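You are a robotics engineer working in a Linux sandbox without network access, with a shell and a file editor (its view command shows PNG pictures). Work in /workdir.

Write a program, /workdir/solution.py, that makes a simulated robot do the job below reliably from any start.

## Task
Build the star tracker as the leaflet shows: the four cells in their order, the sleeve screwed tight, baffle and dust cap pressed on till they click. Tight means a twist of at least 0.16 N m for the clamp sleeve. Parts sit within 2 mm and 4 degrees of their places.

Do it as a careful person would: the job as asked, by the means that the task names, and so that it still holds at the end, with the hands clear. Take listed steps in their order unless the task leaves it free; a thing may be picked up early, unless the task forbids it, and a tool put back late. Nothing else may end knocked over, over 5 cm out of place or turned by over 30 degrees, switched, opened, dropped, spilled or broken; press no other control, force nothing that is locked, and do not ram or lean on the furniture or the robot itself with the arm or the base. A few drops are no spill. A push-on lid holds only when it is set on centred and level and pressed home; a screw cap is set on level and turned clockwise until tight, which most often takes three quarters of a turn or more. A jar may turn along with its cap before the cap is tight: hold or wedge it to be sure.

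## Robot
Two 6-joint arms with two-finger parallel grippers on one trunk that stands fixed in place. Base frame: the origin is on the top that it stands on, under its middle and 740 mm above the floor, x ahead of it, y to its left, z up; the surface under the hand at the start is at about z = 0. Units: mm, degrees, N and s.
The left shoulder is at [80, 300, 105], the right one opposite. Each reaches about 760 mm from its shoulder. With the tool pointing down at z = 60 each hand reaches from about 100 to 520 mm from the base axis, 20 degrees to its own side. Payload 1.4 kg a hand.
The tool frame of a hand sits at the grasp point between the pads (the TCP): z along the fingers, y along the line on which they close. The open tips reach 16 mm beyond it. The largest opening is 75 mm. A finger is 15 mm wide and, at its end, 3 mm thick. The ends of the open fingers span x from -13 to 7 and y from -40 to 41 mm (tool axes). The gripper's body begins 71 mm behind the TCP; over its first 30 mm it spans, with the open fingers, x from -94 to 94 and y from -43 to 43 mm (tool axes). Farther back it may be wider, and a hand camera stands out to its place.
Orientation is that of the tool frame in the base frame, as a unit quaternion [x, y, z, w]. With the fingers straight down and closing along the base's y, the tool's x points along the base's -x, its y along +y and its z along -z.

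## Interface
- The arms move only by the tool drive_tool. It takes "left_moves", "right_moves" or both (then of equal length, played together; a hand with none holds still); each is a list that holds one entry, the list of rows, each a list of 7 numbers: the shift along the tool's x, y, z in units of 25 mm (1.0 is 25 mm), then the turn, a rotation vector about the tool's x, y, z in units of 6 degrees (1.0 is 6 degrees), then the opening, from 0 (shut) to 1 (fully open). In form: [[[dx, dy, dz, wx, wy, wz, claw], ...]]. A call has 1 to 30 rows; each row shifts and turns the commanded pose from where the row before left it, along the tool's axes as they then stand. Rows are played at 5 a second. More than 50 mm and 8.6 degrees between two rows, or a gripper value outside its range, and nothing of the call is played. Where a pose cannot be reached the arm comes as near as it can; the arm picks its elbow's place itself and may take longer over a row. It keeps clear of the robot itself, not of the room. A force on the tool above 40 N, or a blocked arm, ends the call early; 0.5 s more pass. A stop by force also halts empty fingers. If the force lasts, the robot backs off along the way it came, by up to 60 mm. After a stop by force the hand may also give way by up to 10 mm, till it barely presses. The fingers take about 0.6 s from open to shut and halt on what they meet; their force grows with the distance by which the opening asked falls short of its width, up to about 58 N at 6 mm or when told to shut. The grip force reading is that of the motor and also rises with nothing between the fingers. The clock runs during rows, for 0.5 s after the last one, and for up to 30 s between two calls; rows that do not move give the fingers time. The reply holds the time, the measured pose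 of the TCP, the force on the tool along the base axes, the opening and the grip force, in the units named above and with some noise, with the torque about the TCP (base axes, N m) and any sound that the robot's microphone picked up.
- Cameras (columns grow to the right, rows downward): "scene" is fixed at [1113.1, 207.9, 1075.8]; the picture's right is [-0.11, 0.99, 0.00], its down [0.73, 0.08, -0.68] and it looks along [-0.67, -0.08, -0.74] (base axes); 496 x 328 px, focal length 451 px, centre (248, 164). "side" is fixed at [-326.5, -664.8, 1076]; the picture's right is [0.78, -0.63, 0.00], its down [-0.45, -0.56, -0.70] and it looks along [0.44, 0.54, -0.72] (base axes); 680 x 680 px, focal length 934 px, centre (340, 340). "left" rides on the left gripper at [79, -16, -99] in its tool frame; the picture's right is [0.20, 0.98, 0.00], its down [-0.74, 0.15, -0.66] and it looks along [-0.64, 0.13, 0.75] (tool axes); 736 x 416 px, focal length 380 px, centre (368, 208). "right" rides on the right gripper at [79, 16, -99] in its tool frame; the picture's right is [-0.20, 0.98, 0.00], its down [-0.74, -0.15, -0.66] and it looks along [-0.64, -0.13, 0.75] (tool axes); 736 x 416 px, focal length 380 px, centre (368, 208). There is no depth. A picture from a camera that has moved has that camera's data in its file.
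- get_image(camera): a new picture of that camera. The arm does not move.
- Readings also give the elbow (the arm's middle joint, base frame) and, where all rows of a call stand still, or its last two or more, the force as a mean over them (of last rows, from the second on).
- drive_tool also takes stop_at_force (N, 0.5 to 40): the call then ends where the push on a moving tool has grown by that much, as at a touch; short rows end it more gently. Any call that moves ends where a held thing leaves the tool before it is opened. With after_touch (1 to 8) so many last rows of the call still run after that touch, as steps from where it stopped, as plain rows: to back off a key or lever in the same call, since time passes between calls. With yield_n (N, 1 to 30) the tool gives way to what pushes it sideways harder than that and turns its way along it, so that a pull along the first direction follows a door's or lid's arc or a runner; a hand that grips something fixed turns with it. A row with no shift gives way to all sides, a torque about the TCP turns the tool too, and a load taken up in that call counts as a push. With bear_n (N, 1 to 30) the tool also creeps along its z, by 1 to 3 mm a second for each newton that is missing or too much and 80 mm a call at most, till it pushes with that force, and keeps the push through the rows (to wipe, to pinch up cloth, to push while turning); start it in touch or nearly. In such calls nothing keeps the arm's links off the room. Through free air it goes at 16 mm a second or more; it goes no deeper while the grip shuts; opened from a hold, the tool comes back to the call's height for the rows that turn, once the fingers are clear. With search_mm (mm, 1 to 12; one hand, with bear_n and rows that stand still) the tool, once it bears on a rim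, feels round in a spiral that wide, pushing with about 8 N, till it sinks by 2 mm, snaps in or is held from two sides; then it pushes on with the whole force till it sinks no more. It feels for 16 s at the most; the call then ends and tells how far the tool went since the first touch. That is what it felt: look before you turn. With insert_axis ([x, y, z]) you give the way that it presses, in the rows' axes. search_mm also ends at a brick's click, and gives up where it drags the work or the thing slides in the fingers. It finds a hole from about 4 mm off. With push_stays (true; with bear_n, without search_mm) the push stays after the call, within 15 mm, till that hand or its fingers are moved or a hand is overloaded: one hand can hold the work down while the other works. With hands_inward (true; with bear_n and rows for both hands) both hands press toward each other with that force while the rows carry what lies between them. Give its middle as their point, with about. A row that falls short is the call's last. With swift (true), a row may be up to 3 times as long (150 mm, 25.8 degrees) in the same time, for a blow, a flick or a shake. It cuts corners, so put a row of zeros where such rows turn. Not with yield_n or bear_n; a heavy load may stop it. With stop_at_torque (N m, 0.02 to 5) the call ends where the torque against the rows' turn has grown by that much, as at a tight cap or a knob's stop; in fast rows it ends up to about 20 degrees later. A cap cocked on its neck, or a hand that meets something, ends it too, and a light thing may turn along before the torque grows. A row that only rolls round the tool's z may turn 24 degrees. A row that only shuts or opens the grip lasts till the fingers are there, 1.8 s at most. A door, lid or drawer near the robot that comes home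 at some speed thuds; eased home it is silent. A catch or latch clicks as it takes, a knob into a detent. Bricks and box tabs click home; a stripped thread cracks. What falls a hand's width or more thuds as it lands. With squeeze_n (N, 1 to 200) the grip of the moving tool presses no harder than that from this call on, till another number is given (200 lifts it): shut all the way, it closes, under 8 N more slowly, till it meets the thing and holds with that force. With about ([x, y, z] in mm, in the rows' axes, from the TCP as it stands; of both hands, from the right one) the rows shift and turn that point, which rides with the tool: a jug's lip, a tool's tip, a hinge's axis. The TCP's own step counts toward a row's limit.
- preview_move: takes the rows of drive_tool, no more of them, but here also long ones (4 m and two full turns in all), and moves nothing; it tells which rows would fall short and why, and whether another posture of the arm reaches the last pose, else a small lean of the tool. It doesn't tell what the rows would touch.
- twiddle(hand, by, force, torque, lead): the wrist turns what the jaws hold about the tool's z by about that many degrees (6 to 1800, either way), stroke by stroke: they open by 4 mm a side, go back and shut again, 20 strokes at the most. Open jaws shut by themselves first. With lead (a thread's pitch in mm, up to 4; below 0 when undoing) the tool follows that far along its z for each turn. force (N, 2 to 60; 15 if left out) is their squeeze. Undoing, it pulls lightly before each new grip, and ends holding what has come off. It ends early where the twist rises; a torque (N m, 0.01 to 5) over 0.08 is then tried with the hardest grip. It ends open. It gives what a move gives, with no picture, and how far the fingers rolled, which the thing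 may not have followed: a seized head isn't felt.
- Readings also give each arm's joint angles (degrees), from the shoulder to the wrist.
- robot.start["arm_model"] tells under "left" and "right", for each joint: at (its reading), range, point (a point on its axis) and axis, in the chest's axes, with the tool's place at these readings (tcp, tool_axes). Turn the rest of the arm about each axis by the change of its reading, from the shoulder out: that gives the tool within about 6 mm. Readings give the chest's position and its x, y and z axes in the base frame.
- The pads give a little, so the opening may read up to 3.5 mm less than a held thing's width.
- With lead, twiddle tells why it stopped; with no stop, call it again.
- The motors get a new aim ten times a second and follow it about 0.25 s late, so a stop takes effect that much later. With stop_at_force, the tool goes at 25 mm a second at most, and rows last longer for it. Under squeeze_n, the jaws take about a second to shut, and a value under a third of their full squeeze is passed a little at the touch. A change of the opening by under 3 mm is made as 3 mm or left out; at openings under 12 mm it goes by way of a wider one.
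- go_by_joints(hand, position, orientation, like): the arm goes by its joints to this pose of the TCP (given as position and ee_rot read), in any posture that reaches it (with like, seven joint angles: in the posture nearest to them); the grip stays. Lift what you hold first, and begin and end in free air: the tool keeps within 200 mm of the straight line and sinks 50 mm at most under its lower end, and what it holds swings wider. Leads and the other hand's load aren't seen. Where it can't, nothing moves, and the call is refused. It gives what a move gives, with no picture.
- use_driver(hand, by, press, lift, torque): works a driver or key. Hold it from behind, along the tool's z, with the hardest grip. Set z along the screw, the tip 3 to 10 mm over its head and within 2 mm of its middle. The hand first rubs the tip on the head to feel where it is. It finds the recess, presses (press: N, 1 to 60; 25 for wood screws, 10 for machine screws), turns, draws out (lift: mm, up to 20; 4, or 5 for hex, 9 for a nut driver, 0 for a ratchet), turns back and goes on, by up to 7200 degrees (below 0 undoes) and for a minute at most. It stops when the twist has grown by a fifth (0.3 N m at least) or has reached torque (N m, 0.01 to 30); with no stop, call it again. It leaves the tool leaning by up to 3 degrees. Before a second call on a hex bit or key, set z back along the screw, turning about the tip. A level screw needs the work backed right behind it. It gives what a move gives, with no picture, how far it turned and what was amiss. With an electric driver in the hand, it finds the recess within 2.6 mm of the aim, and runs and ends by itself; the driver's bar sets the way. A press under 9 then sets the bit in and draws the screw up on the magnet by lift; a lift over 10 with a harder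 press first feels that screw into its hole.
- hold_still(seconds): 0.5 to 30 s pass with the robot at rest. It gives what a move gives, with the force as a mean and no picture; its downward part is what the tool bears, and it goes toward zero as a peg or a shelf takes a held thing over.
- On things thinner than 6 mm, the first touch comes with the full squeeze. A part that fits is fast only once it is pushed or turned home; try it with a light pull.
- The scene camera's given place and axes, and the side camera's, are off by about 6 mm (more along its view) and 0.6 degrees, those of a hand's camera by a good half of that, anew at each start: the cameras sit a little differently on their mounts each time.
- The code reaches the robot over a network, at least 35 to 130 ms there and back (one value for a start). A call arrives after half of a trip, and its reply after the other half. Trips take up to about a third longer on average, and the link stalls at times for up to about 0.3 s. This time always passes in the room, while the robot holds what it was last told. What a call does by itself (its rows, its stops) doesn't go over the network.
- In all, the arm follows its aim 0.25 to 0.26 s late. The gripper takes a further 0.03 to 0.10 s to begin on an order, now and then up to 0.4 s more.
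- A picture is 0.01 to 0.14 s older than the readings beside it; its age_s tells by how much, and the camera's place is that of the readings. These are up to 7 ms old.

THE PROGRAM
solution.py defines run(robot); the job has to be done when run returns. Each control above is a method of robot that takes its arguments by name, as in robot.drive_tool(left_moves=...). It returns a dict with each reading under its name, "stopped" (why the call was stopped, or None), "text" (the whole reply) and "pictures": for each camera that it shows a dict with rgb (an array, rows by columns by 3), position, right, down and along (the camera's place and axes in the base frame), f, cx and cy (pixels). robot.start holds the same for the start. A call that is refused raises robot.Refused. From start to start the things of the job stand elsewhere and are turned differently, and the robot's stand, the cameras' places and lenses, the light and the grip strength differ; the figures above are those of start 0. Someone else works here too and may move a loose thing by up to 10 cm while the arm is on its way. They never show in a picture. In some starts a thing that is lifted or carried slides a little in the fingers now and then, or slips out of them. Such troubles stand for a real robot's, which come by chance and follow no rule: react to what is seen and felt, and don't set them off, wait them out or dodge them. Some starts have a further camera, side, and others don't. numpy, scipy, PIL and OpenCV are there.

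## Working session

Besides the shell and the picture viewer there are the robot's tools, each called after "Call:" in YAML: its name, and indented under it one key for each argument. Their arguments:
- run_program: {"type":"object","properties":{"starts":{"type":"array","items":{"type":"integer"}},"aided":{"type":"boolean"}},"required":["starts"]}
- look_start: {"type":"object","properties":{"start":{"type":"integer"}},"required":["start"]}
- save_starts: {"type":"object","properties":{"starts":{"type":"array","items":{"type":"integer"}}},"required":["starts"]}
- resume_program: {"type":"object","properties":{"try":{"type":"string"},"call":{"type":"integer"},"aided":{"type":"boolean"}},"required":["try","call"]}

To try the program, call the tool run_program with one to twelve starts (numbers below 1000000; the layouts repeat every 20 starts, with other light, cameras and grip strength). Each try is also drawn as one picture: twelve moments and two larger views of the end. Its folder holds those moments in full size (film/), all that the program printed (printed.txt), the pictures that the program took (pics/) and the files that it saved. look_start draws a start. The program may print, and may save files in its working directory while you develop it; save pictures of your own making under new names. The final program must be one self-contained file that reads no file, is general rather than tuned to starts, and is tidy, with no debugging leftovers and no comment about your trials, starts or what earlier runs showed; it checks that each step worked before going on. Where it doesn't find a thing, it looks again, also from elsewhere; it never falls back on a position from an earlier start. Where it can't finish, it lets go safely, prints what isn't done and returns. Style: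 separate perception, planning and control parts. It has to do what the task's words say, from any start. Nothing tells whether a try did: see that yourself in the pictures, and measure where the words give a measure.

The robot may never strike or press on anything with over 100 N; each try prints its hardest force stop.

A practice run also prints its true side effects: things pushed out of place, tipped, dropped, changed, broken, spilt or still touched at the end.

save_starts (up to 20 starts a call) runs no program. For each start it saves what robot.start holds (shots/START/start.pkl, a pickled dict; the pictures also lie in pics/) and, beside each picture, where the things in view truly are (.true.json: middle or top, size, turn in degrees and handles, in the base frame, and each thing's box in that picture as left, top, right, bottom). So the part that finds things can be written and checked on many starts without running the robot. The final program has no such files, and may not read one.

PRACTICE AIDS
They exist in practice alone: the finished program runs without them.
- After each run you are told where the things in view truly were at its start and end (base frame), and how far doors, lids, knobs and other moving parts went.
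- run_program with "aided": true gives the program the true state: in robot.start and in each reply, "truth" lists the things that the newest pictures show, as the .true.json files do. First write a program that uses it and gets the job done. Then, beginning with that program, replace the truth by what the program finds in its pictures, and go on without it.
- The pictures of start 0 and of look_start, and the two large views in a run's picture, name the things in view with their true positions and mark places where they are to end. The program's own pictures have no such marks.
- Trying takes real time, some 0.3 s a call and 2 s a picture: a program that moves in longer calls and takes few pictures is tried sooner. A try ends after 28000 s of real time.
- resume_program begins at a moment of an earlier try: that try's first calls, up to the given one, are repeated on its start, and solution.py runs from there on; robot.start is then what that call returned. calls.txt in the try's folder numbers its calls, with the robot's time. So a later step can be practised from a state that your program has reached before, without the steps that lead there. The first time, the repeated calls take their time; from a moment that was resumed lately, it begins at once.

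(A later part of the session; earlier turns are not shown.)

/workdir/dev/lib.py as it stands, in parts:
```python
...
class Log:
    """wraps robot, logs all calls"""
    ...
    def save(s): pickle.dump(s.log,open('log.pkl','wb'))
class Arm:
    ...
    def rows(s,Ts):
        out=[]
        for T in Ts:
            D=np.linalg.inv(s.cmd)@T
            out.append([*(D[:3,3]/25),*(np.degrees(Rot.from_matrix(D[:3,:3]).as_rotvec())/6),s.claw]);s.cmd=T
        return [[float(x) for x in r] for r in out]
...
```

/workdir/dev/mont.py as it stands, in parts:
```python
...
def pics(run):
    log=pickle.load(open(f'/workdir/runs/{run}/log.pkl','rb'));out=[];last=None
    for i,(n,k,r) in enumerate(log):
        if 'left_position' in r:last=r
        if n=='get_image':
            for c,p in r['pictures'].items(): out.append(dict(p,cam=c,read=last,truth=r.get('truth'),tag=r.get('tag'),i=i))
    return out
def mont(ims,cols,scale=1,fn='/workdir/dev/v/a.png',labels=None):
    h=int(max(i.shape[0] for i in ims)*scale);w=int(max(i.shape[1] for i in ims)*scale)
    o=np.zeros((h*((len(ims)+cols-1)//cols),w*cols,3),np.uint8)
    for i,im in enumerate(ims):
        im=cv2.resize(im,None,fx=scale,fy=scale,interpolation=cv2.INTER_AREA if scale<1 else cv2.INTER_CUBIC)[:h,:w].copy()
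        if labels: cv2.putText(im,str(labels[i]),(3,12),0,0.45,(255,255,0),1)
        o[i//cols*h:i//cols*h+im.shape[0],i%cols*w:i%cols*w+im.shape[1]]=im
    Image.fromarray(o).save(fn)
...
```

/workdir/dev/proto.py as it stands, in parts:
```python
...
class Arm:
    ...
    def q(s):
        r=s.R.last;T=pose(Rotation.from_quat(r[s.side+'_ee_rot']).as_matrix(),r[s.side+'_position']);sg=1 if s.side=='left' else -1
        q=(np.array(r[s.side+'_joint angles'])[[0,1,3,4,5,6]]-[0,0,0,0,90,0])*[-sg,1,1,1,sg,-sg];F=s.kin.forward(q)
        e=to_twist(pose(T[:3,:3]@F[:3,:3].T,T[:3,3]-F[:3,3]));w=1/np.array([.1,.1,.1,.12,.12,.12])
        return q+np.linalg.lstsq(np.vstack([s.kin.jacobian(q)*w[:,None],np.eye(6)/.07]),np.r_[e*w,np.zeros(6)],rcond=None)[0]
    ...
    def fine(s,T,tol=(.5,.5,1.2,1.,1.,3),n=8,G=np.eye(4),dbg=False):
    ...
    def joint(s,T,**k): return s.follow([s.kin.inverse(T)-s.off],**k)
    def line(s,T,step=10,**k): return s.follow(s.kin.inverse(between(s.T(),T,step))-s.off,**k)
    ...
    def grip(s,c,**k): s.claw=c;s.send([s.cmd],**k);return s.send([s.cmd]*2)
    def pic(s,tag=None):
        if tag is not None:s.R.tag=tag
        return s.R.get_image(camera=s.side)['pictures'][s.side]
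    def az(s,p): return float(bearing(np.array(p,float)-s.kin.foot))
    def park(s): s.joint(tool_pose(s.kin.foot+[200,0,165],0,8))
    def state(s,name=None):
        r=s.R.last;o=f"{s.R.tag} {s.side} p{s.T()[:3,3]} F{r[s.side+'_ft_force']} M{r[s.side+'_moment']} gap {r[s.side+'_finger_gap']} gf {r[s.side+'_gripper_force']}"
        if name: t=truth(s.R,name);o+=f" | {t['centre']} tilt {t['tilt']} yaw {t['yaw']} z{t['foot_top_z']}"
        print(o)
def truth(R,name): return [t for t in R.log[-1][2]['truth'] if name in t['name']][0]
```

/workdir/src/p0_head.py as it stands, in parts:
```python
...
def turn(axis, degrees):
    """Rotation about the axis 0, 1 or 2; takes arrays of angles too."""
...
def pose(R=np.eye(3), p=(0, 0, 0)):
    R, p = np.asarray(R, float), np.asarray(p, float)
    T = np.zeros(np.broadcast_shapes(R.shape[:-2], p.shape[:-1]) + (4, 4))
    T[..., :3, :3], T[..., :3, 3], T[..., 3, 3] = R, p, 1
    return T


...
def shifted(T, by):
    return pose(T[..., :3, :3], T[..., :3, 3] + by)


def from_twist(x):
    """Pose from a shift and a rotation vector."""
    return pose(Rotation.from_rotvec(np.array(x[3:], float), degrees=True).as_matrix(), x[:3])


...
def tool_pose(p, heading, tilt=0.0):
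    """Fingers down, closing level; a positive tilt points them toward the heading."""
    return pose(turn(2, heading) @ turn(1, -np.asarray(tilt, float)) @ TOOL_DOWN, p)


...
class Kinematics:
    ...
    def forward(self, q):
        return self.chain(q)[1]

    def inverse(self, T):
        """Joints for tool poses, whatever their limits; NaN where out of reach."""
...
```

```bash
cd /workdir; cat runs/009_start8/out.txt | cut -c1-210
```

```text
(0, array([-0.6,  0.4, -0.7,  0. ,  0.2,  0.2]))
filter above right p[158.3 -87.   21.9] F[0.1, 1.3, 5.3] M[-0.02, 0.07, -0.03] gap 44.1 gf 35.2 | [156.0, -85.0, 8.0] tilt 0 yaw -27.0 z[0.0, 17.0]
   e [ 0.1 -0.6  2.3 -0.  -0.3 -0. ] [ 1.  1.  1. -1.  1. -1.]
      dq [0.0, -0.47, 0.17, 0.0, 0.0, -0.51]
   e [ 0.1 -1.   1.8 -0.2 -0.2 -0.1] [ 1. -1.  1. -1.  1. -1.]
      dq [0.0, -0.41, 0.21, 0.0, 0.0, -0.8]
   e [-0.5 -0.5  1.8 -0.1 -0.1 -1.3] [ 1. -1.  1. -1.  1. -1.]
      dq [0.0, -0.4, 0.2, 0.0, 0.0, 0.19]
   e [-0.3 -0.1  1.9 -0.  -0.1 -1.2] [ 1. -1.  1. -1.  1.  1.]
      dq [0.0, -0.36, 0.11, 0.0, 0.0, 0.23]
   e [ 0.7  0.5  1.6 -0.1 -0.1 -1. ] [ 1. -1.  1. -1.  1.  1.]
      dq [0.0, -0.24, 0.0, -0.13, 0.0, -0.29]
   e [ 1.   0.9  1.3 -0.2 -0.2 -1.1] [ 1. -1.  1. -1.  1. -1.]
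      dq [0.0, -0.2, 0.0, -0.24, 0.0, -0.35]
   e [ 0.7  0.8 -0.9 -0.5  0.2 -1.3] [ 1. -1.  1. -1.  1. -1.]
      dq [0.0, 0.0, 0.0, -0.22, 0.0, 0.0]
   e [ 0.8  0.7 -0.9 -0.5  0.2 -1.3] [ 1. -1.  1. -1.  1. -1.]
      dq [0.0, 0.0, 0.0, -0.22, 0.0, -0.22]
(7, array([ 0.8,  0.7, -1. , -0.6,  0.2, -1.4]))
filter hover right p[281.2  17.1  88.3] F[2.5, 3.1, 0.0] M[-0.05, -0.01, -0.04] gap 44.1 gf 35.0 | [283.0, 15.0, 73.0] tilt 1 yaw -36.0 z[64.0, 82.0]
filter hover right p[282.4  18.1  86.7] F[0.2, 1.2, 2.7] M[-0.07, 0.01, -0.05] gap 44.1 gf 34.7 | [284.0, 16.0, 73.0] tilt 1 yaw -35.0 z[64.0, 82.0]
filter hover right p[282.4  17.8  84.6] F[-0.6, -1.0, 4.5] M[-0.13, 0.0, -0.08] gap 44.1 gf 34.7 | [284.0, 16.0, 71.0] tilt 1 yaw -35.0 z[62.0, 79.0]
filter hover right p[282.1  18.1  84.4] F[-1.6, -1.1, 6.3] M[-0.09, 0.04, -0.01] gap 44.1 gf 34.9 | [284.0, 16.0, 71.0] tilt 1 yaw -35.0 z[62.0, 79.0]
filter left right p[282.7  19.3 113.1] F[0.4, -0.5, -3.0] M[0.1, -0.01, 0.01] gap 60.1 gf 0.0 | [280.0, 20.0, 66.0] tilt 0 yaw -35.0 z[57.0, 74.0]
(2, array([ 0.2, -0.8,  1.2, -0.5,  0.2,  0.2]))
thick above left p[305.1 165.2  25.5] F[2.2, -1.4, 1.3] M[-0.07, 0.11, 0.02] gap 44.1 gf 38.3 | [304.0, 163.0, 13.0] tilt 0 yaw 146.0 z[0.0, 25.0]
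(7, array([ 0.3, -0.1,  0.2,  0.7,  0.3, -0.2]))
thick hover left p[281.6  22.5 102.6] F[0.8, -0.1, 0.6] M[0.1, 0.0, -0.03] gap 44.1 gf 38.6 | [281.0, 24.0, 89.0] tilt 0 yaw 124.0 z[76.0, 102.0]
thick hover left p[281.7  22.6 101.2] F[-1.2, 0.1, 0.5] M[0.1, 0.03, -0.05] gap 44.1 gf 39.1 | [281.0, 24.0, 88.0] tilt 0 yaw 124.0 z[75.0, 100.0]
thick hover left p[281.8  22.7  99.5] F[-2.5, 1.7, 5.0] M[0.05, -0.06, -0.01] gap 44.1 gf 38.9 | [281.0, 24.0, 87.0] tilt 0 yaw 124.0 z[74.0, 99.0]
thick hover left p[282.   22.9  99.2] F[-3.0, 3.2, 4.9] M[0.02, -0.1, -0.02] gap 44.1 gf 38.5 | [281.0, 24.0, 87.0] tilt 0 yaw 124.0 z[74.0, 99.0]
thick left left p[283.7  20.9 120.2] F[-2.4, 2.9, -2.5] M[-0.02, -0.09, -0.03] gap 60.1 gf 0.1 | [280.0, 20.0, 82.0] tilt 0 yaw 124.0 z[69.0, 94.0]
(0, array([ 1.1, -0.1,  0.5,  0. , -0. ,  0.1]))
aperture above left p[ 66.1 105.   18.9] F[1.3, -0.5, 3.1] M[0.11, 0.03, -0.01] gap 44.1 gf 34.0 | [70.0, 107.0, 8.0] tilt 0 yaw 108.0 z[0.0, 16.0]
(7, array([ 0.1,  0.3, -1.2,  0.1,  0.9,  1.2]))
aperture hover left p[277.2  18.3 118.1] F[3.2, -4.6, 1.6] M[0.03, 0.11, 0.02] gap 43.7 gf 32.8 | [279.0, 17.0, 107.0] tilt 1 yaw 96.0 z[99.0, 116.0]
aperture hover left p[276.9  18.4 116.8] F[-0.3, 1.2, 2.2] M[0.03, 0.11, 0.05] gap 43.7 gf 33.6 | [279.0, 17.0, 107.0] tilt 1 yaw 96.0 z[98.0, 116.0]
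aperture hover left p[277.2  18.  112.5] F[0.2, -0.3, 1.1] M[0.03, 0.09, 0.03] gap 43.7 gf 32.9 | [279.0, 17.0, 103.0] tilt 1 yaw 96.0 z[94.0, 111.0]
aperture hover left p[276.9  18.  111.7] F[-0.3, 0.7, 4.5] M[-0.04, 0.16, 0.06] gap 43.7 gf 33.0 | [279.0, 17.0, 102.0] tilt 1 yaw 96.0 z[94.0, 110.0]
aperture left left p[278.8  16.7 136.9] F[-3.6, 3.8, -2.5] M[0.01, -0.13, -0.05] gap 59.7 gf 0.0 | [279.0, 18.0, 100.0] tilt 9 yaw 96.0 z[88.0, 113.0]
(1, array([-0.1,  0.4,  1. , -0.1, -0.2,  0.3]))
thin above left p[226.6 154.1  20.8] F[-1.3, -1.4, 3.4] M[-0.02, 0.0, 0.09] gap 44.1 gf 34.6 | [228.0, 153.0, 10.0] tilt 0 yaw 166.0 z[0.0, 20.0]
(7, array([-0.4,  0.4,  0.7,  0.5,  0.8,  1.4]))
thin hover left p[281.2  21.6 128.7] F[3.1, -4.1, 1.8] M[0.04, 0.09, 0.05] gap 44.1 gf 33.5 | [281.0, 21.0, 117.0] tilt 1 yaw 155.0 z[107.0, 127.0]
thin hover left p[281.   21.1 124.6] F[-0.9, 1.7, -0.3] M[-0.02, 0.07, 0.03] gap 44.1 gf 34.1 | [281.0, 21.0, 114.0] tilt 0 yaw 155.0 z[104.0, 124.0]
thin hover left p[281.   21.  123.5] F[-1.2, 0.8, 2.0] M[0.03, 0.02, 0.04] gap 44.1 gf 34.3 | [281.0, 21.0, 113.0] tilt 0 yaw 155.0 z[103.0, 123.0]
thin hover left p[281.   20.7 120.4] F[-2.2, 3.2, 2.3] M[-0.12, 0.05, 0.02] gap 44.1 gf 34.0 | [281.0, 21.0, 110.0] tilt 0 yaw 155.0 z[100.0, 120.0]
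thin left left p[284.7  20.9 154.8] F[-3.6, 4.1, -2.7] M[-0.07, 0.0, -0.07] gap 60.1 gf 0.0 | [281.0, 21.0, 110.0] tilt 0 yaw 155.0 z[100.0, 120.0]
```

View /workdir/runs/009_start8/film.png

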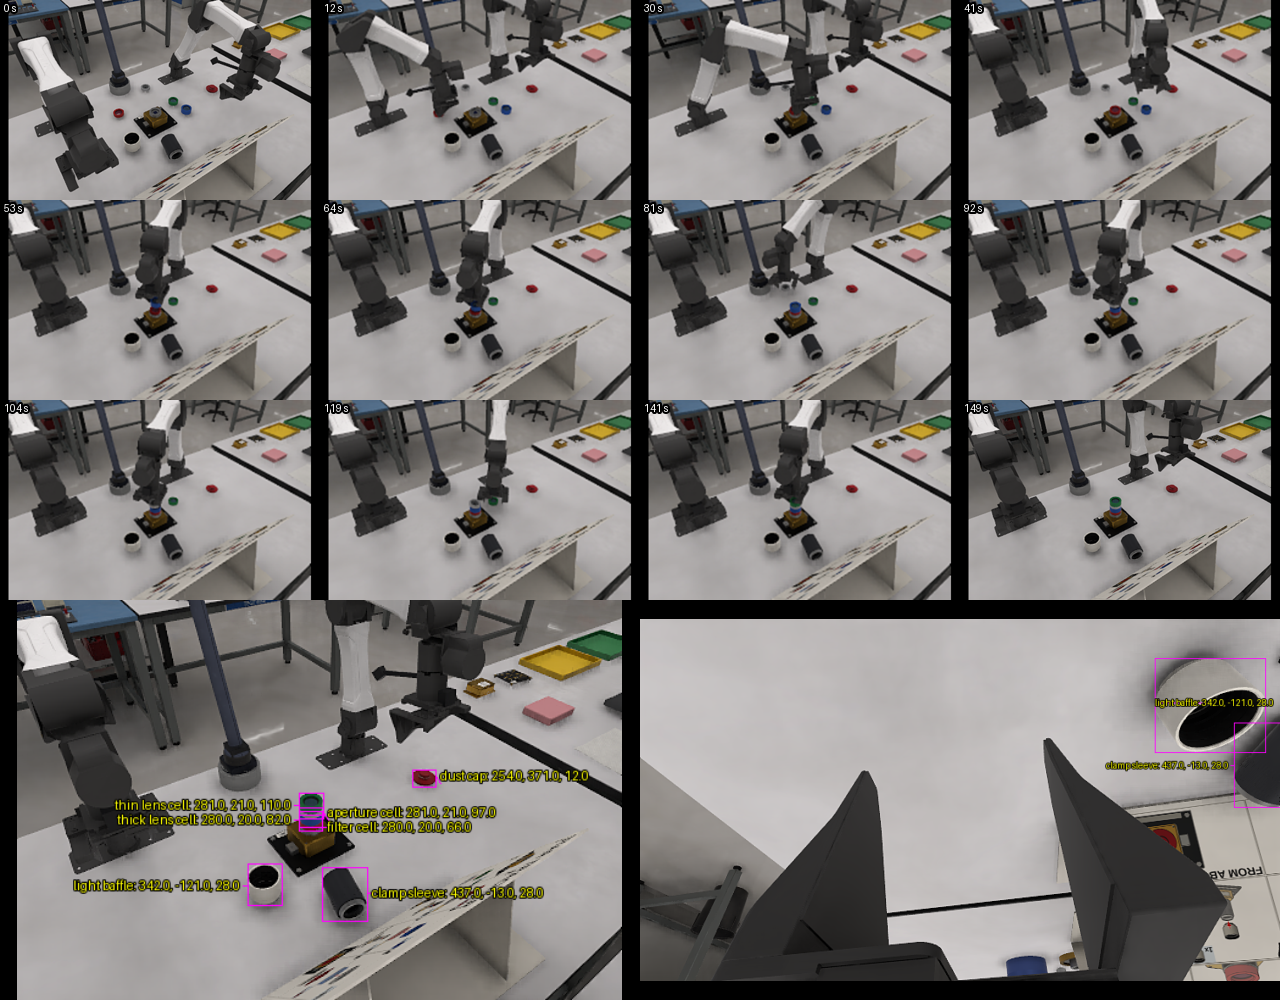

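```bash
cd /workdir; cp solution.py dev/exp_cells.py; cat >> dev/proto.py <<'E'

def resume(robot,chain):
    """chain: [(run,call),...] from the first run on; rebuilds the commanded poses"""
    import glob
    R=Log(robot);arms={s:Arm(R,s) for s in('left','right')};T={}
    for run,call in chain:
        log=pickle.load(open(glob.glob(f'/workdir/runs/{run}*/log.pkl')[0],'rb'))
        for s in arms:
            meas=lambda r:pose(Rotation.from_quat(r[s+'_ee_rot']).as_matrix(),r[s+'_position'])
            if s not in T:T[s]=meas(log[0][2])
            for n,k,r in log[1:call+1]:
                if n=='drive_tool' and s+'_moves' in k:
                    for x in k[s+'_moves'][0]: T[s]=T[s]@from_twist(np.array(x[:6])*[25,25,25,6,6,6]);arms[s].claw=x[6]
                    if r['stopped'] or 'bear_n' in k:T[s]=meas(r)
                if n=='twiddle' and k['hand']==s:T[s]=meas(r)
    for s in arms: arms[s].cmd=arms[s].kin.inverse(T[s])
    return R,arms['left'],arms['right']
def look(A,target,heading,elev,dist):
    """camera `dist` from the target, looking down by elev"""
    T=tool_pose([0,0,0],heading,49-elev);C=T@A.X;d=C[:3,2]*.97-C[:3,1]*.25
    return shifted(T,np.array(target,float)-d*dist-C[:3,3])
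E
cat > solution.py <<'E'
import sys;sys.path.insert(0,'/workdir/dev')
from proto import *
def run(robot):
    sys.stdout=open('out.txt','w',buffering=1)
    R,L,Q=resume(robot,[('009',117)])
    try:
        c=np.array([437,-13,28.])
        Q.joint(tool_pose([330,-200,150],10,15));Q.joint(tool_pose([400,-60,130],-13,20));Q.pic('sleeve');Q.joint(tool_pose(c+[0,0,80],-13,0));Q.pic('sleeve')
        Q.line(tool_pose(c,-13,0));Q.fine(tool_pose(c,-13,0),(1.2,1.2,1.5,1.5,1.5,4),n=3);Q.pic('sleeve');Q.grip(0,squeeze_n=40);Q.state('sleeve')
        Q.line(shifted(Q.T(),[-20,-10,70]));Q.pic('held');Q.state('sleeve')
        Q.joint(tool_pose([370,-180,150],10,20))
        p=np.array([200,-130,120.])
        Q.joint(tool_pose([230,-200,140],40,10))
        L.joint(tool_pose([170,100,170],-70,30))
        L.joint(tool_pose([195,-20,150],-80,45))
        for hd in(100,60,10,-40,-70):
            Q.joint(tool_pose(p+[0,-30,0],hd,0));L.pic(f'hd{hd}')
        L.joint(tool_pose([170,100,170],-70,30));L.park()
        Q.joint(tool_pose([300,-300,60],-70,0));Q.line(tool_pose([300,-300,28],-70,0));Q.grip(1);Q.line(tool_pose([300,-300,100],-70,0));Q.pic('down');Q.state('sleeve')
    finally: R.save()
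E
tail -3 runs/009_start8/calls.txt
```

```text
115 145.6 s drive_tool
116 145.7 s get_image
117 148.5 s drive_tool
```

Call:
resume_program:
  try: "009_start8"
  call: 117
  aided: true

```text
start 8: the program ran to its end; ended at 198 s after 35 calls; force stops 1, the hardest at 40 N; side effects: none; picture: runs/010_start8/film.png
truly, at the start (base frame, mm): filter cell middle [157.0, -86.0, 9.0], turned -26.0 degrees; thick lens cell middle [305.0, 164.0, 13.0], turned 146.0 degrees; aperture cell middle [67.0, 104.0, 8.0], turned 106.0 degrees; thin lens cell middle [227.0, 153.0, 10.0], turned 166.0 degrees; clamp sleeve middle [437.0, -13.0, 28.0], turned 167.0 degrees; light baffle middle [342.0, -121.0, 28.0], turned -145.0 degrees; dust cap middle [254.0, 371.0, 12.0], turned -12.0 degrees; leaflet middle [608.0, -14.0, 133.0], turned -91.0 degrees
truly, at the end (base frame, mm): filter cell middle [280.0, 20.0, 66.0], turned -35.0 degrees; thick lens cell middle [280.0, 20.0, 82.0], turned 124.0 degrees; aperture cell middle [281.0, 21.0, 97.0], turned 96.0 degrees; thin lens cell middle [281.0, 21.0, 110.0], turned 155.0 degrees; clamp sleeve middle [299.0, -283.0, 28.0], turned -172.0 degrees; light baffle middle [342.0, -121.0, 28.0], turned -145.0 degrees; dust cap middle [254.0, 371.0, 12.0], turned -12.0 degrees; leaflet middle [608.0, -14.0, 133.0], turned -91.0 degrees
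```

```bash
cd /workdir; cat runs/010_start8/out.txt | cut -c1-210; python3 dev/mont.py 010 all 2 1
```

```text
LIMIT sleeve [31.3 63.9 29.6 89.4  3.1 47.2]
sleeve right p[437.2 -13.6  28.3] F[-6.1, -2.7, -0.7] M[0.04, -0.09, 0.06] gap 54.6 gf 34.3 | [436.0, -18.0, 28.0] tilt 90 yaw -105.0 z[-5.0, 60.0]
LIMIT sleeve [ 31.8  62.5  17.8 104.    1.   49.6]
held right p[435.6 -15.6  35.4] F[4.4, 3.6, -1.9] M[0.09, -0.03, 0.0] gap 54.6 gf 34.2 | [435.0, -19.0, 33.0] tilt 90 yaw -107.0 z[0.0, 66.0]
STOP stopped in row 1 (right hand): the force on the tool passed its limit at 40 N (the readings are from after the stop); the commanded pose is now the measured one hd-70
down right p[ 295.2 -295.    97.2] F[-0.7, -0.8, -3.0] M[0.06, -0.08, -0.04] gap 74.9 gf 0.0 | [299.0, -283.0, 28.0] tilt 90 yaw -172.0 z[-5.0, 61.0]
```

View /workdir/dev/v/a.png

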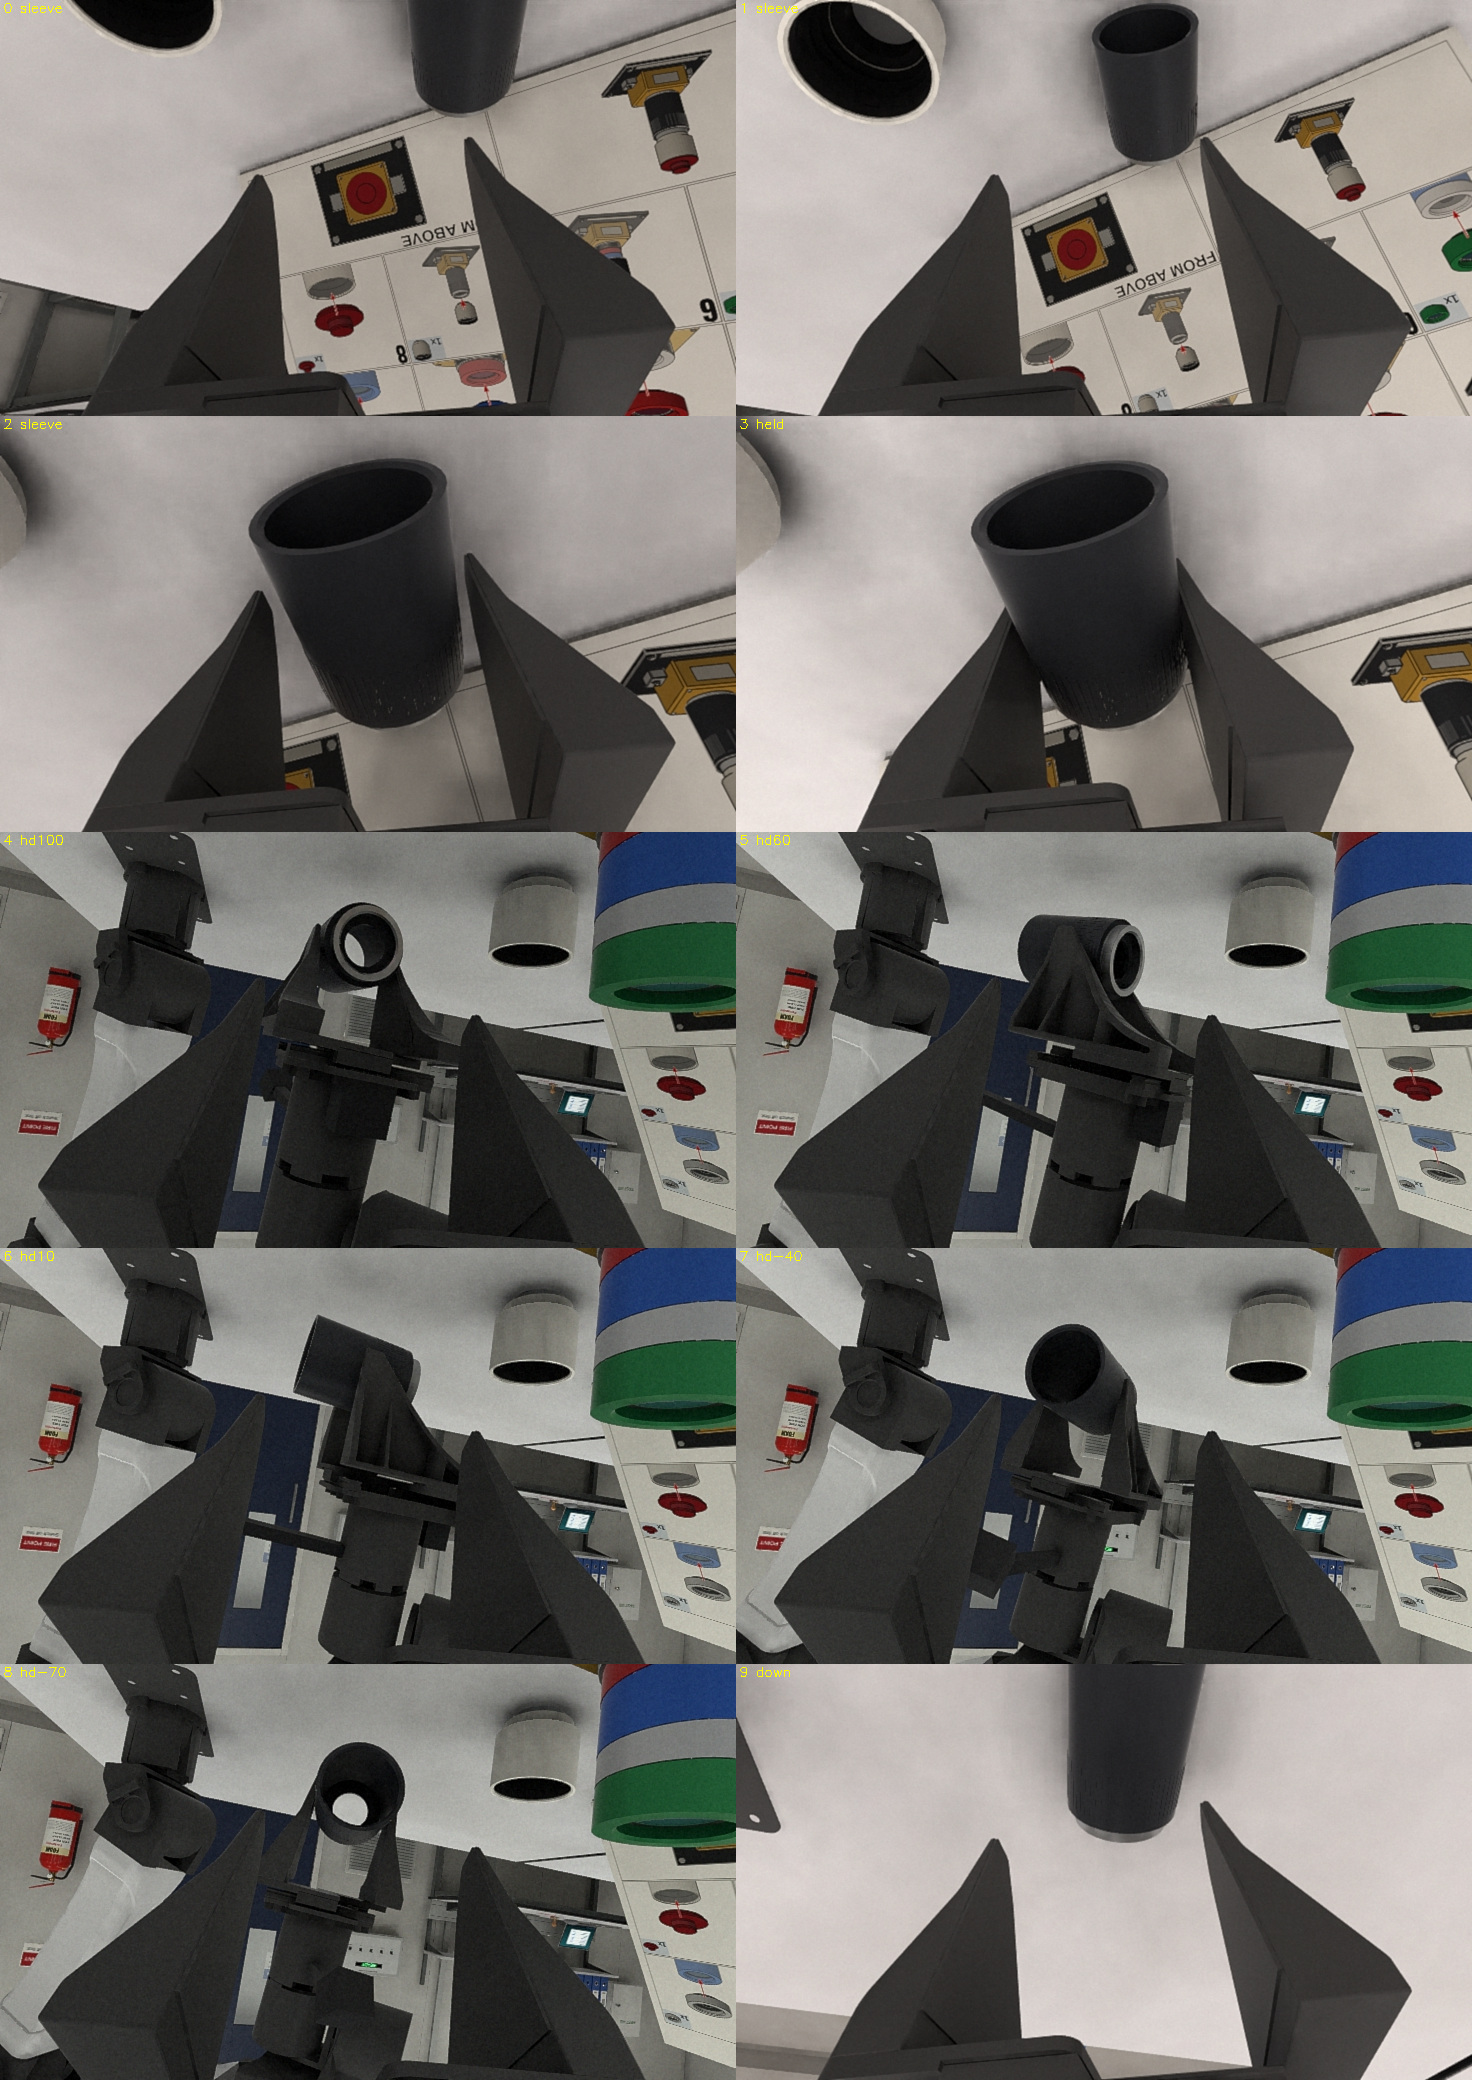

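```bash
cd /workdir; python3 - <<'E'
import pickle,numpy as np
np.set_printoptions(suppress=True,precision=1,linewidth=170)
log=pickle.load(open('runs/010_start8/log.pkl','rb'))
for i,(n,k,r) in enumerate(log):
    if n=='drive_tool':
        s=[x for x in k if 'moves' in x][0][:-6];rows=np.array(k[s+'_moves'][0])
        print(i,s,len(rows),(rows[0,:6]*[25,25,25,6,6,6]),r['t'],r[s+'_position'],r[s+'_joint angles'],r[s+'_ft_force'],r['stopped'] and 'STOP','reach' in r['text'])
print(log[12][2]['text'][:600])
E
```

```text
1 right 6 [-24.8  19.5   6.3   0.   -2.   -2.7] 150.4 [324.8, -203.4, 148.5] [19.0, 0.1, 0.0, 98.4, 69.0, 91.1, 10.6] [-3.5, -2.4, -2.3] None False
2 right 6 [-22.8  26.    6.3   2.1   0.1   5.5] 152.2 [400.4, -66.0, 130.8] [35.2, 27.2, 0.0, 68.5, 72.1, 102.8, 48.4] [-3.6, -2.5, -2.5] None False
4 right 5 [ 5.5  4.1 -1.8 -3.4  4.2  0.2] 153.9 [389.7, -52.2, 134.8] [31.7, 27.5, 0.0, 68.1, 72.6, 88.1, 46.4] [-3.3, -0.7, -2.7] None False
6 right 14 [-2.2  1.5  9.4  1.   1.   0.1] 157.4 [434.9, -22.6, 35.6] [31.8, 61.0, 0.0, 33.5, 86.7, 87.8, 46.6] [-9.2, -3.7, -0.7] None False
7 right 3 [-6.2 -2.8  6.1  1.5 -1.5  0. ] 158.6 [436.6, -23.8, 30.9] [31.7, 61.8, 0.0, 32.9, 86.7, 88.1, 46.6] [-7.5, -4.9, -1.3] None False
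8 right 3 [-0.   1.5  0.  -0.   0.   1.9] 159.8 [437.3, -22.3, 30.9] [31.7, 61.7, 0.0, 33.1, 86.5, 88.1, 48.5] [-4.6, -3.0, -0.3] None False
10 right 1 [ 0.  0.  0.  0. -0. -0.] 161.8 [437.5, -22.8, 30.7] [31.6, 61.8, 0.0, 33.0, 86.6, 88.3, 48.7] [-6.2, -4.9, -0.9] None False
11 right 2 [ 0.  0.  0.  0. -0. -0.] 162.8 [437.5, -22.8, 30.7] [31.6, 61.8, 0.0, 33.0, 86.7, 88.3, 48.7] [-6.1, -2.7, -0.7] None False
12 right 10 [  4.3  -4.  -35.8  -1.9  -1.7  -0. ] 163.8 [435.9, -24.8, 37.8] [31.6, 60.2, 0.0, 34.4, 86.6, 88.4, 48.7] [4.4, 3.6, -1.9] None True
14 right 7 [-12.3 -23.1 -26.8  -2.9  -3.8  -5.4] 165.9 [379.8, -180.7, 103.0] [19.4, 5.5, 0.0, 103.8, 49.9, 91.0, 11.5] [4.4, 2.0, 0.4] None False
15 right 7 [ 29.4   5.6 -11.9  -1.8   2.5  -5.9] 167.9 [239.4, -198.7, 96.1] [27.9, -16.7, 0.0, 124.5, 59.5, 85.7, -9.3] [3.5, 1.2, -0.6] None False
16 left 12 [ -1.  -22.7   0.9   2.1  -2.    7. ] 170.8 [165.9, 97.9, 174.0] [59.1, -27.4, 0.0, 116.7, 60.0, 83.0, -9.9] [1.9, -0.4, 2.4] None False
17 left 6 [-24.4  -0.6  23.1   1.5  -3.2   2. ] 172.8 [192.6, -22.1, 152.2] [62.8, -13.3, 0.0, 119.2, 29.7, 76.7, -12.7] [1.0, -0.7, 1.1] None False
18 right 10 [-0.4  4.3  3.5 -0.1  1.8 -7.4] 174.8 [217.1, -168.0, 74.9] [46.6, -8.9, 0.0, 123.7, 62.3, 88.8, -37.8] [-1.8, -2.1, -3.1] None True
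20 right 8 [ 0.8  0.9 -0.3 -0.3 -0.4  7. ] 177.1 [216.6, -169.1, 78.4] [39.5, -7.5, 0.0, 121.7, 62.4, 87.9, -6.0] [-3.1, -1.6, -2.5] None False
22 right 8 [ 1.3  0.9  0.4 -0.1  0.1  8. ] 179.3 [223.7, -161.6, 79.9] [31.4, -7.2, 0.0, 121.6, 62.4, 87.0, 33.7] [-0.1, 0.8, 0.5] None False
24 right 9 [ 1.7 -0.2 -1.7 -0.2 -0.5  7.1] 181.9 [221.6, -162.7, 90.4] [26.3, -18.0, 0.0, 128.2, 63.7, 87.1, 78.8] [2.9, 2.5, 0.6] None False
26 right 6 [1.8 0.3 0.5 0.2 0.  7.3] 183.7 [221.5, -162.5, 87.4] [26.8, -22.3, 0.0, 131.9, 65.3, 87.1, 109.1] [3.9, 0.7, 0.0] None False
28 left 6 [ 13.8   1.8 -28.   -2.2   3.6  -2.8] 185.6 [166.0, 99.1, 172.8] [58.9, -28.0, 0.0, 117.4, 59.7, 82.8, -10.4] [-0.8, -0.1, -3.0] None False
29 left 12 [ 7.  23.1 -2.2 -3.2  2.3 -6.3] 188.6 [264.1, 298.1, 168.5] [-0.2, -12.5, 0.0, 104.9, 78.6, 88.9, -0.7] [-3.6, -0.5, -3.2] None False
30 right 8 [-20.3  20.    8.5  -0.1   0.3  -0.2] 190.8 [290.2, -294.8, 35.8] [-18.2, -1.2, 0.0, 130.2, 52.7, 76.6, 63.9] [-4.9, 5.1, 16.3] None False
31 right 8 [ 6.8 -5.4 15.2 -1.4  4.6  3.7] 193.0 [297.8, -287.4, 26.3] [-19.3, 1.5, 0.0, 131.8, 48.4, 71.3, 63.7] [-7.6, -5.0, 32.0] None False
32 right 1 [-0. -0.  0. -0. -0.  0.] 193.9 [302.9, -290.4, 24.2] [-18.8, 1.6, 0.0, 131.6, 47.1, 72.6, 64.2] [1.6, 0.0, -0.8] STOP False
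33 right 2 [-0.  0.  0. -0.  0.  0.] 195.1 [304.1, -290.1, 24.8] [-18.9, 1.6, 0.0, 131.6, 46.9, 72.3, 64.2] [1.0, -1.6, 3.6] None False
34 right 11 [  7.5   3.5 -15.3   2.1  -1.7  -5.2] 197.9 [292.1, -295.5, 101.5] [-9.5, -0.5, 0.0, 111.3, 73.4, 88.3, 59.2] [-0.7, -0.8, -3.0] None False
t: 163.8
left_position: [261.2, 296.2, 169.9]
left_ee_rot: [0.004, 0.996, -0.006, 0.088]
left_ft_force: [1.4, -1.0, 1.6]
left_moment: [-0.03, 0.07, -0.04]
left_finger_gap: 74.9
left_gripper_force: 0.0
left_joint angles: [0.5, -14.0, 0.0, 105.7, 78.3, 89.3, 0.1]
left_elbow: [15.9, 300.0, 361.0]
right_position: [435.9, -24.8, 37.8]
right_ee_rot: [0.149, 0.989, 0.004, -0.016]
right_ft_force: [4.4, 3.6, -1.9]
right_moment: [0.09, -0.03, 0.0]
right_finger_gap: 54.6
right_gripper_force: 34.2
right_joint angles: [31.6, 60.2, 0.0, 34.4, 86.6, 88.4, 48.7]
right_elbow: [272.1, -170.2, 236.1]
right hand 
```

```bash
cd /workdir; python3 - <<'E'
import sys;sys.path.insert(0,'dev')
from geo import *
P=pics('010_start8')
log=pickle.load(open('runs/010_start8/log.pkl','rb'));print(log[12][2]['text'][585:1200])
g=lambda im:(255*(im/255.)**0.5).astype(np.uint8)
mont([g(P[i]['rgb'][40:200,280:440]) for i in (4,5,6,7,8)]+[g(P[1]['rgb'][0:160,40:200])],3,3)
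E
```

```text
.1]
right hand out of reach, approached as far as the arm can: row 2 (row 2: joint 4 at its end (1 is at the shoulder); short by 10.0 mm and 0.0 degrees)
right joints allow a turn about the tool's z of: [70.0, 0.0]
chest position: [0.1, -0.1, 104.9]
chest axes: [[1.0, 0.0, 0.0], [0.0, 1.0, 0.0], [0.0, 0.0, 1.0]]
```

View /workdir/dev/v/a.png

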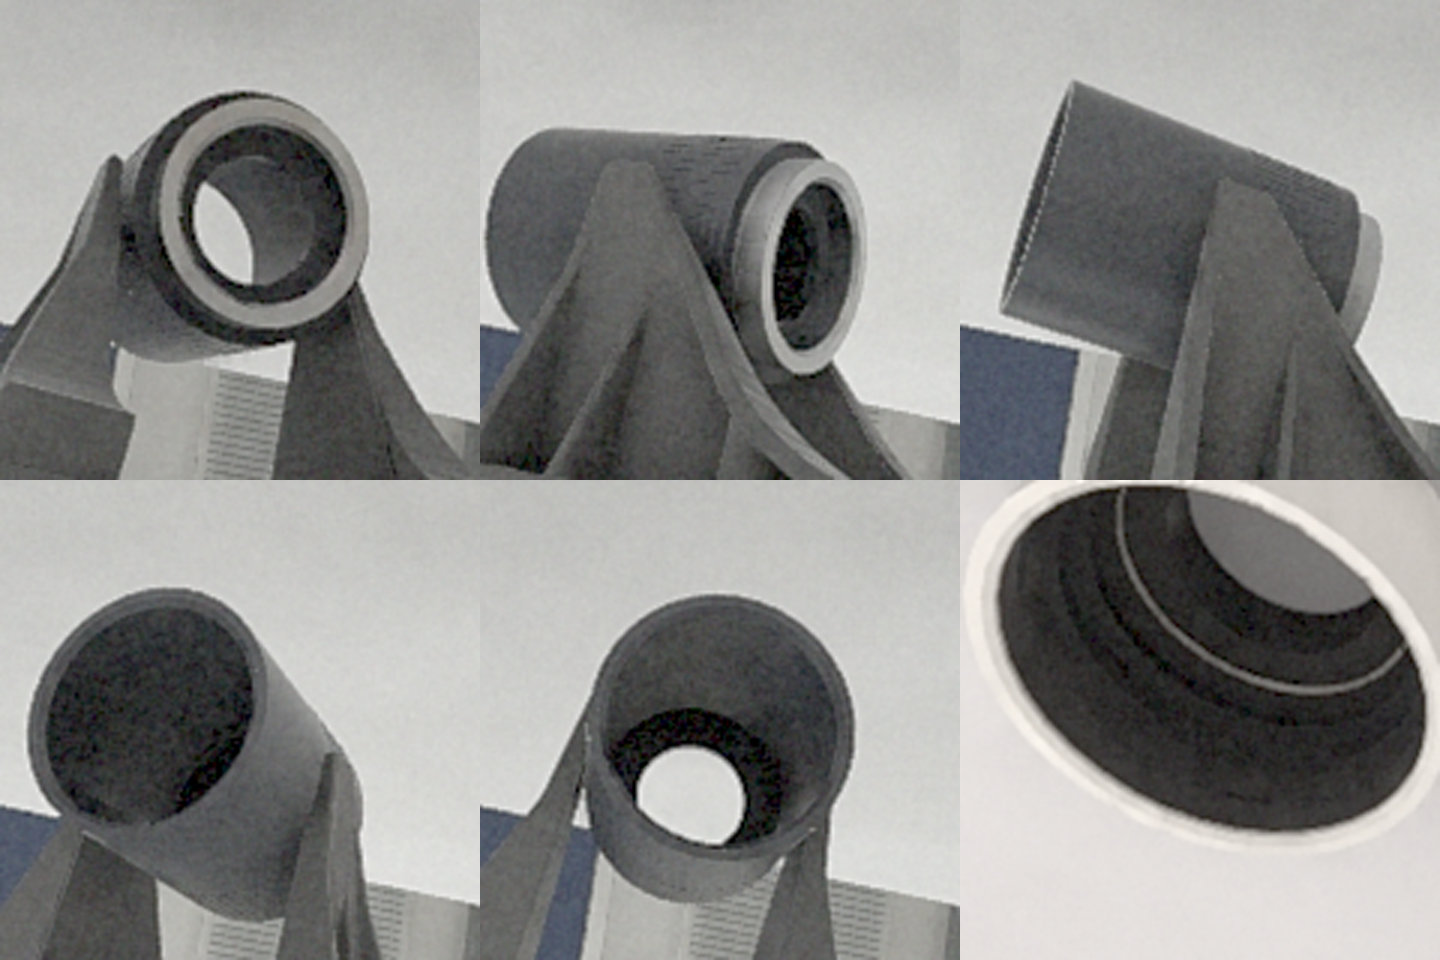

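```bash
cd /workdir; tail -2 runs/010_start8/calls.txt; cat >> dev/proto.py <<'E'
def resync(A,T=None):
    T=A.kin.forward(A.q()) if T is None else T
    r=A.R.go_by_joints(hand=A.side,position=T[:3,3].tolist(),orientation=Rotation.from_matrix(T[:3,:3]).as_quat().tolist());A.cmd=A.kin.inverse(T);A.dir[:]=0
    print('resync',(A.cmd-A.q()).round(2).tolist(),r['t'],r['stopped'],r['text'].split('\n')[17:-2])
def extra(r): return [l for l in r['text'].split('\n') if not l.startswith(('t:','left_','right_','chest','stops so'))]
E
cat > solution.py <<'E'
import sys;sys.path.insert(0,'/workdir/dev')
from proto import *
def run(robot):
    sys.stdout=open('out.txt','w',buffering=1)
    R=Log(robot);L=Arm(R,'left');Q=Arm(R,'right')
    try:
        resync(Q,tool_pose([295,-285,110],-82,0));Q.pic('sleeve')
        t=truth(R,'sleeve');print(t);c=np.array(t['centre']);hd=t['yaw']+90;a=turn(2,hd)[:,0];g=c-a*12
        G=tool_pose(g,hd,-35);print(Q.kin.inverse(G))
        Q.joint(shifted(G,[0,0,60]));Q.pic('pre');Q.line(G);print(Q.fine(G,(1.2,1.2,1.5,1.5,1.5,4),n=3));Q.pic('at');Q.grip(0,squeeze_n=40);Q.state('sleeve')
        B=np.array([281,21,0.]);az=Q.az(B)
        Q.line(shifted(Q.T(),[0,0,50]));Q.pic('held');Q.state('sleeve')
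        Q.joint(tool_pose([280,-220,140],20,20));Q.joint(tool_pose(B+[-40,-60,175],az,55));Q.pic('near');Q.state('sleeve')
        H=tool_pose(B+[0,0,156],az,55);Q.line(H);Q.pic('hover');Q.state('sleeve')
        for i in range(3):
            t=truth(R,'sleeve');H=shifted(Q.T(),np.r_[B[:2]-t['centre'][:2],125-t['foot_top_z'][0]]);Q.fine(H,n=3);Q.pic('hover');Q.state('sleeve')
    finally: R.save()
E
```

```text
151 197.9 s drive_tool
152 198.0 s get_image
```

Call:
resume_program:
  try: "010_start8"
  call: 152
  aided: true

```text
start 8: the program ran to its end; ended at 233 s after 28 calls; force stops 0; side effects: st sleeve is still touched; picture: runs/011_start8/film.png
truly, at the start (base frame, mm): filter cell middle [157.0, -86.0, 9.0], turned -26.0 degrees; thick lens cell middle [305.0, 164.0, 13.0], turned 146.0 degrees; aperture cell middle [67.0, 104.0, 8.0], turned 106.0 degrees; thin lens cell middle [227.0, 153.0, 10.0], turned 166.0 degrees; clamp sleeve middle [437.0, -13.0, 28.0], turned 167.0 degrees; light baffle middle [342.0, -121.0, 28.0], turned -145.0 degrees; dust cap middle [254.0, 371.0, 12.0], turned -12.0 degrees; leaflet middle [608.0, -14.0, 133.0], turned -91.0 degrees
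truly, at the end (base frame, mm): filter cell middle [280.0, 20.0, 66.0], turned -35.0 degrees; thick lens cell middle [280.0, 20.0, 82.0], turned 124.0 degrees; aperture cell middle [281.0, 21.0, 97.0], turned 96.0 degrees; thin lens cell middle [281.0, 21.0, 110.0], turned 155.0 degrees; clamp sleeve middle [281.0, 20.0, 164.0], turned -89.0 degrees; light baffle middle [342.0, -121.0, 28.0], turned -145.0 degrees; dust cap middle [254.0, 371.0, 12.0], turned -12.0 degrees; leaflet middle [608.0, -14.0, 133.0], turned -91.0 degrees
```

```bash
cd /workdir; cat runs/011_start8/out.txt | cut -c1-310; python3 dev/mont.py 011 "[0,1,2,3,4,8]" 2 1
```

```text
resync [-0.48, -0.69, -0.75, 1.7, 1.98, 2.13] 198.8 None []
{'name': 'clamp sleeve', 'centre': [314.0, -280.0, 28.0], 'size': [56.0, 56.0, 79.0], 'yaw': 8.0, 'tilt': 90, 'foot_top_z': [-7.0, 63.0]}
[ 30.2  15.4 124.6  54.9 -32.1 -63.5]
(1, array([-0.2, -0.2,  0.5,  0.5,  0.5, -0. ]))
at right p[ 314.9 -291.4   26.3] F[-1.0, -1.1, 2.8] M[0.16, 0.02, 0.03] gap 55.0 gf 34.6 | [311.0, -279.0, 28.0] tilt 90 yaw 6.0 z[-11.0, 67.0]
held right p[ 314.8 -290.4   72.9] F[0.5, -0.2, -3.9] M[0.0, -0.09, 0.02] gap 55.0 gf 34.2 | [310.0, -278.0, 75.0] tilt 91 yaw 5.0 z[35.0, 114.0]
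near right p[232.7 -39.4 174.3] F[2.4, 2.4, 0.9] M[-0.07, 0.03, 0.04] gap 55.0 gf 34.5 | [232.0, -41.0, 189.0] tilt 178 yaw -87.0 z[148.0, 229.0]
hover right p[276.4  19.2 150.2] F[-3.6, -2.6, -2.6] M[-0.05, 0.11, 0.02] gap 55.0 gf 35.0 | [275.0, 18.0, 164.0] tilt 179 yaw -87.0 z[123.0, 204.0]
hover right p[281.8  20.4 151.3] F[-3.4, -3.3, -2.7] M[-0.07, 0.05, 0.01] gap 55.0 gf 34.3 | [281.0, 19.0, 165.0] tilt 177 yaw -89.0 z[124.0, 206.0]
hover right p[282.3  22.3 151.7] F[-2.0, -1.6, -2.6] M[0.04, -0.1, 0.0] gap 55.0 gf 34.6 | [282.0, 21.0, 166.0] tilt 178 yaw -89.0 z[125.0, 206.0]
hover right p[280.9  21.4 150.1] F[-0.8, -1.4, -2.4] M[0.01, -0.08, -0.07] gap 55.0 gf 34.7 | [281.0, 20.0, 164.0] tilt 177 yaw -89.0 z[123.0, 205.0]
```

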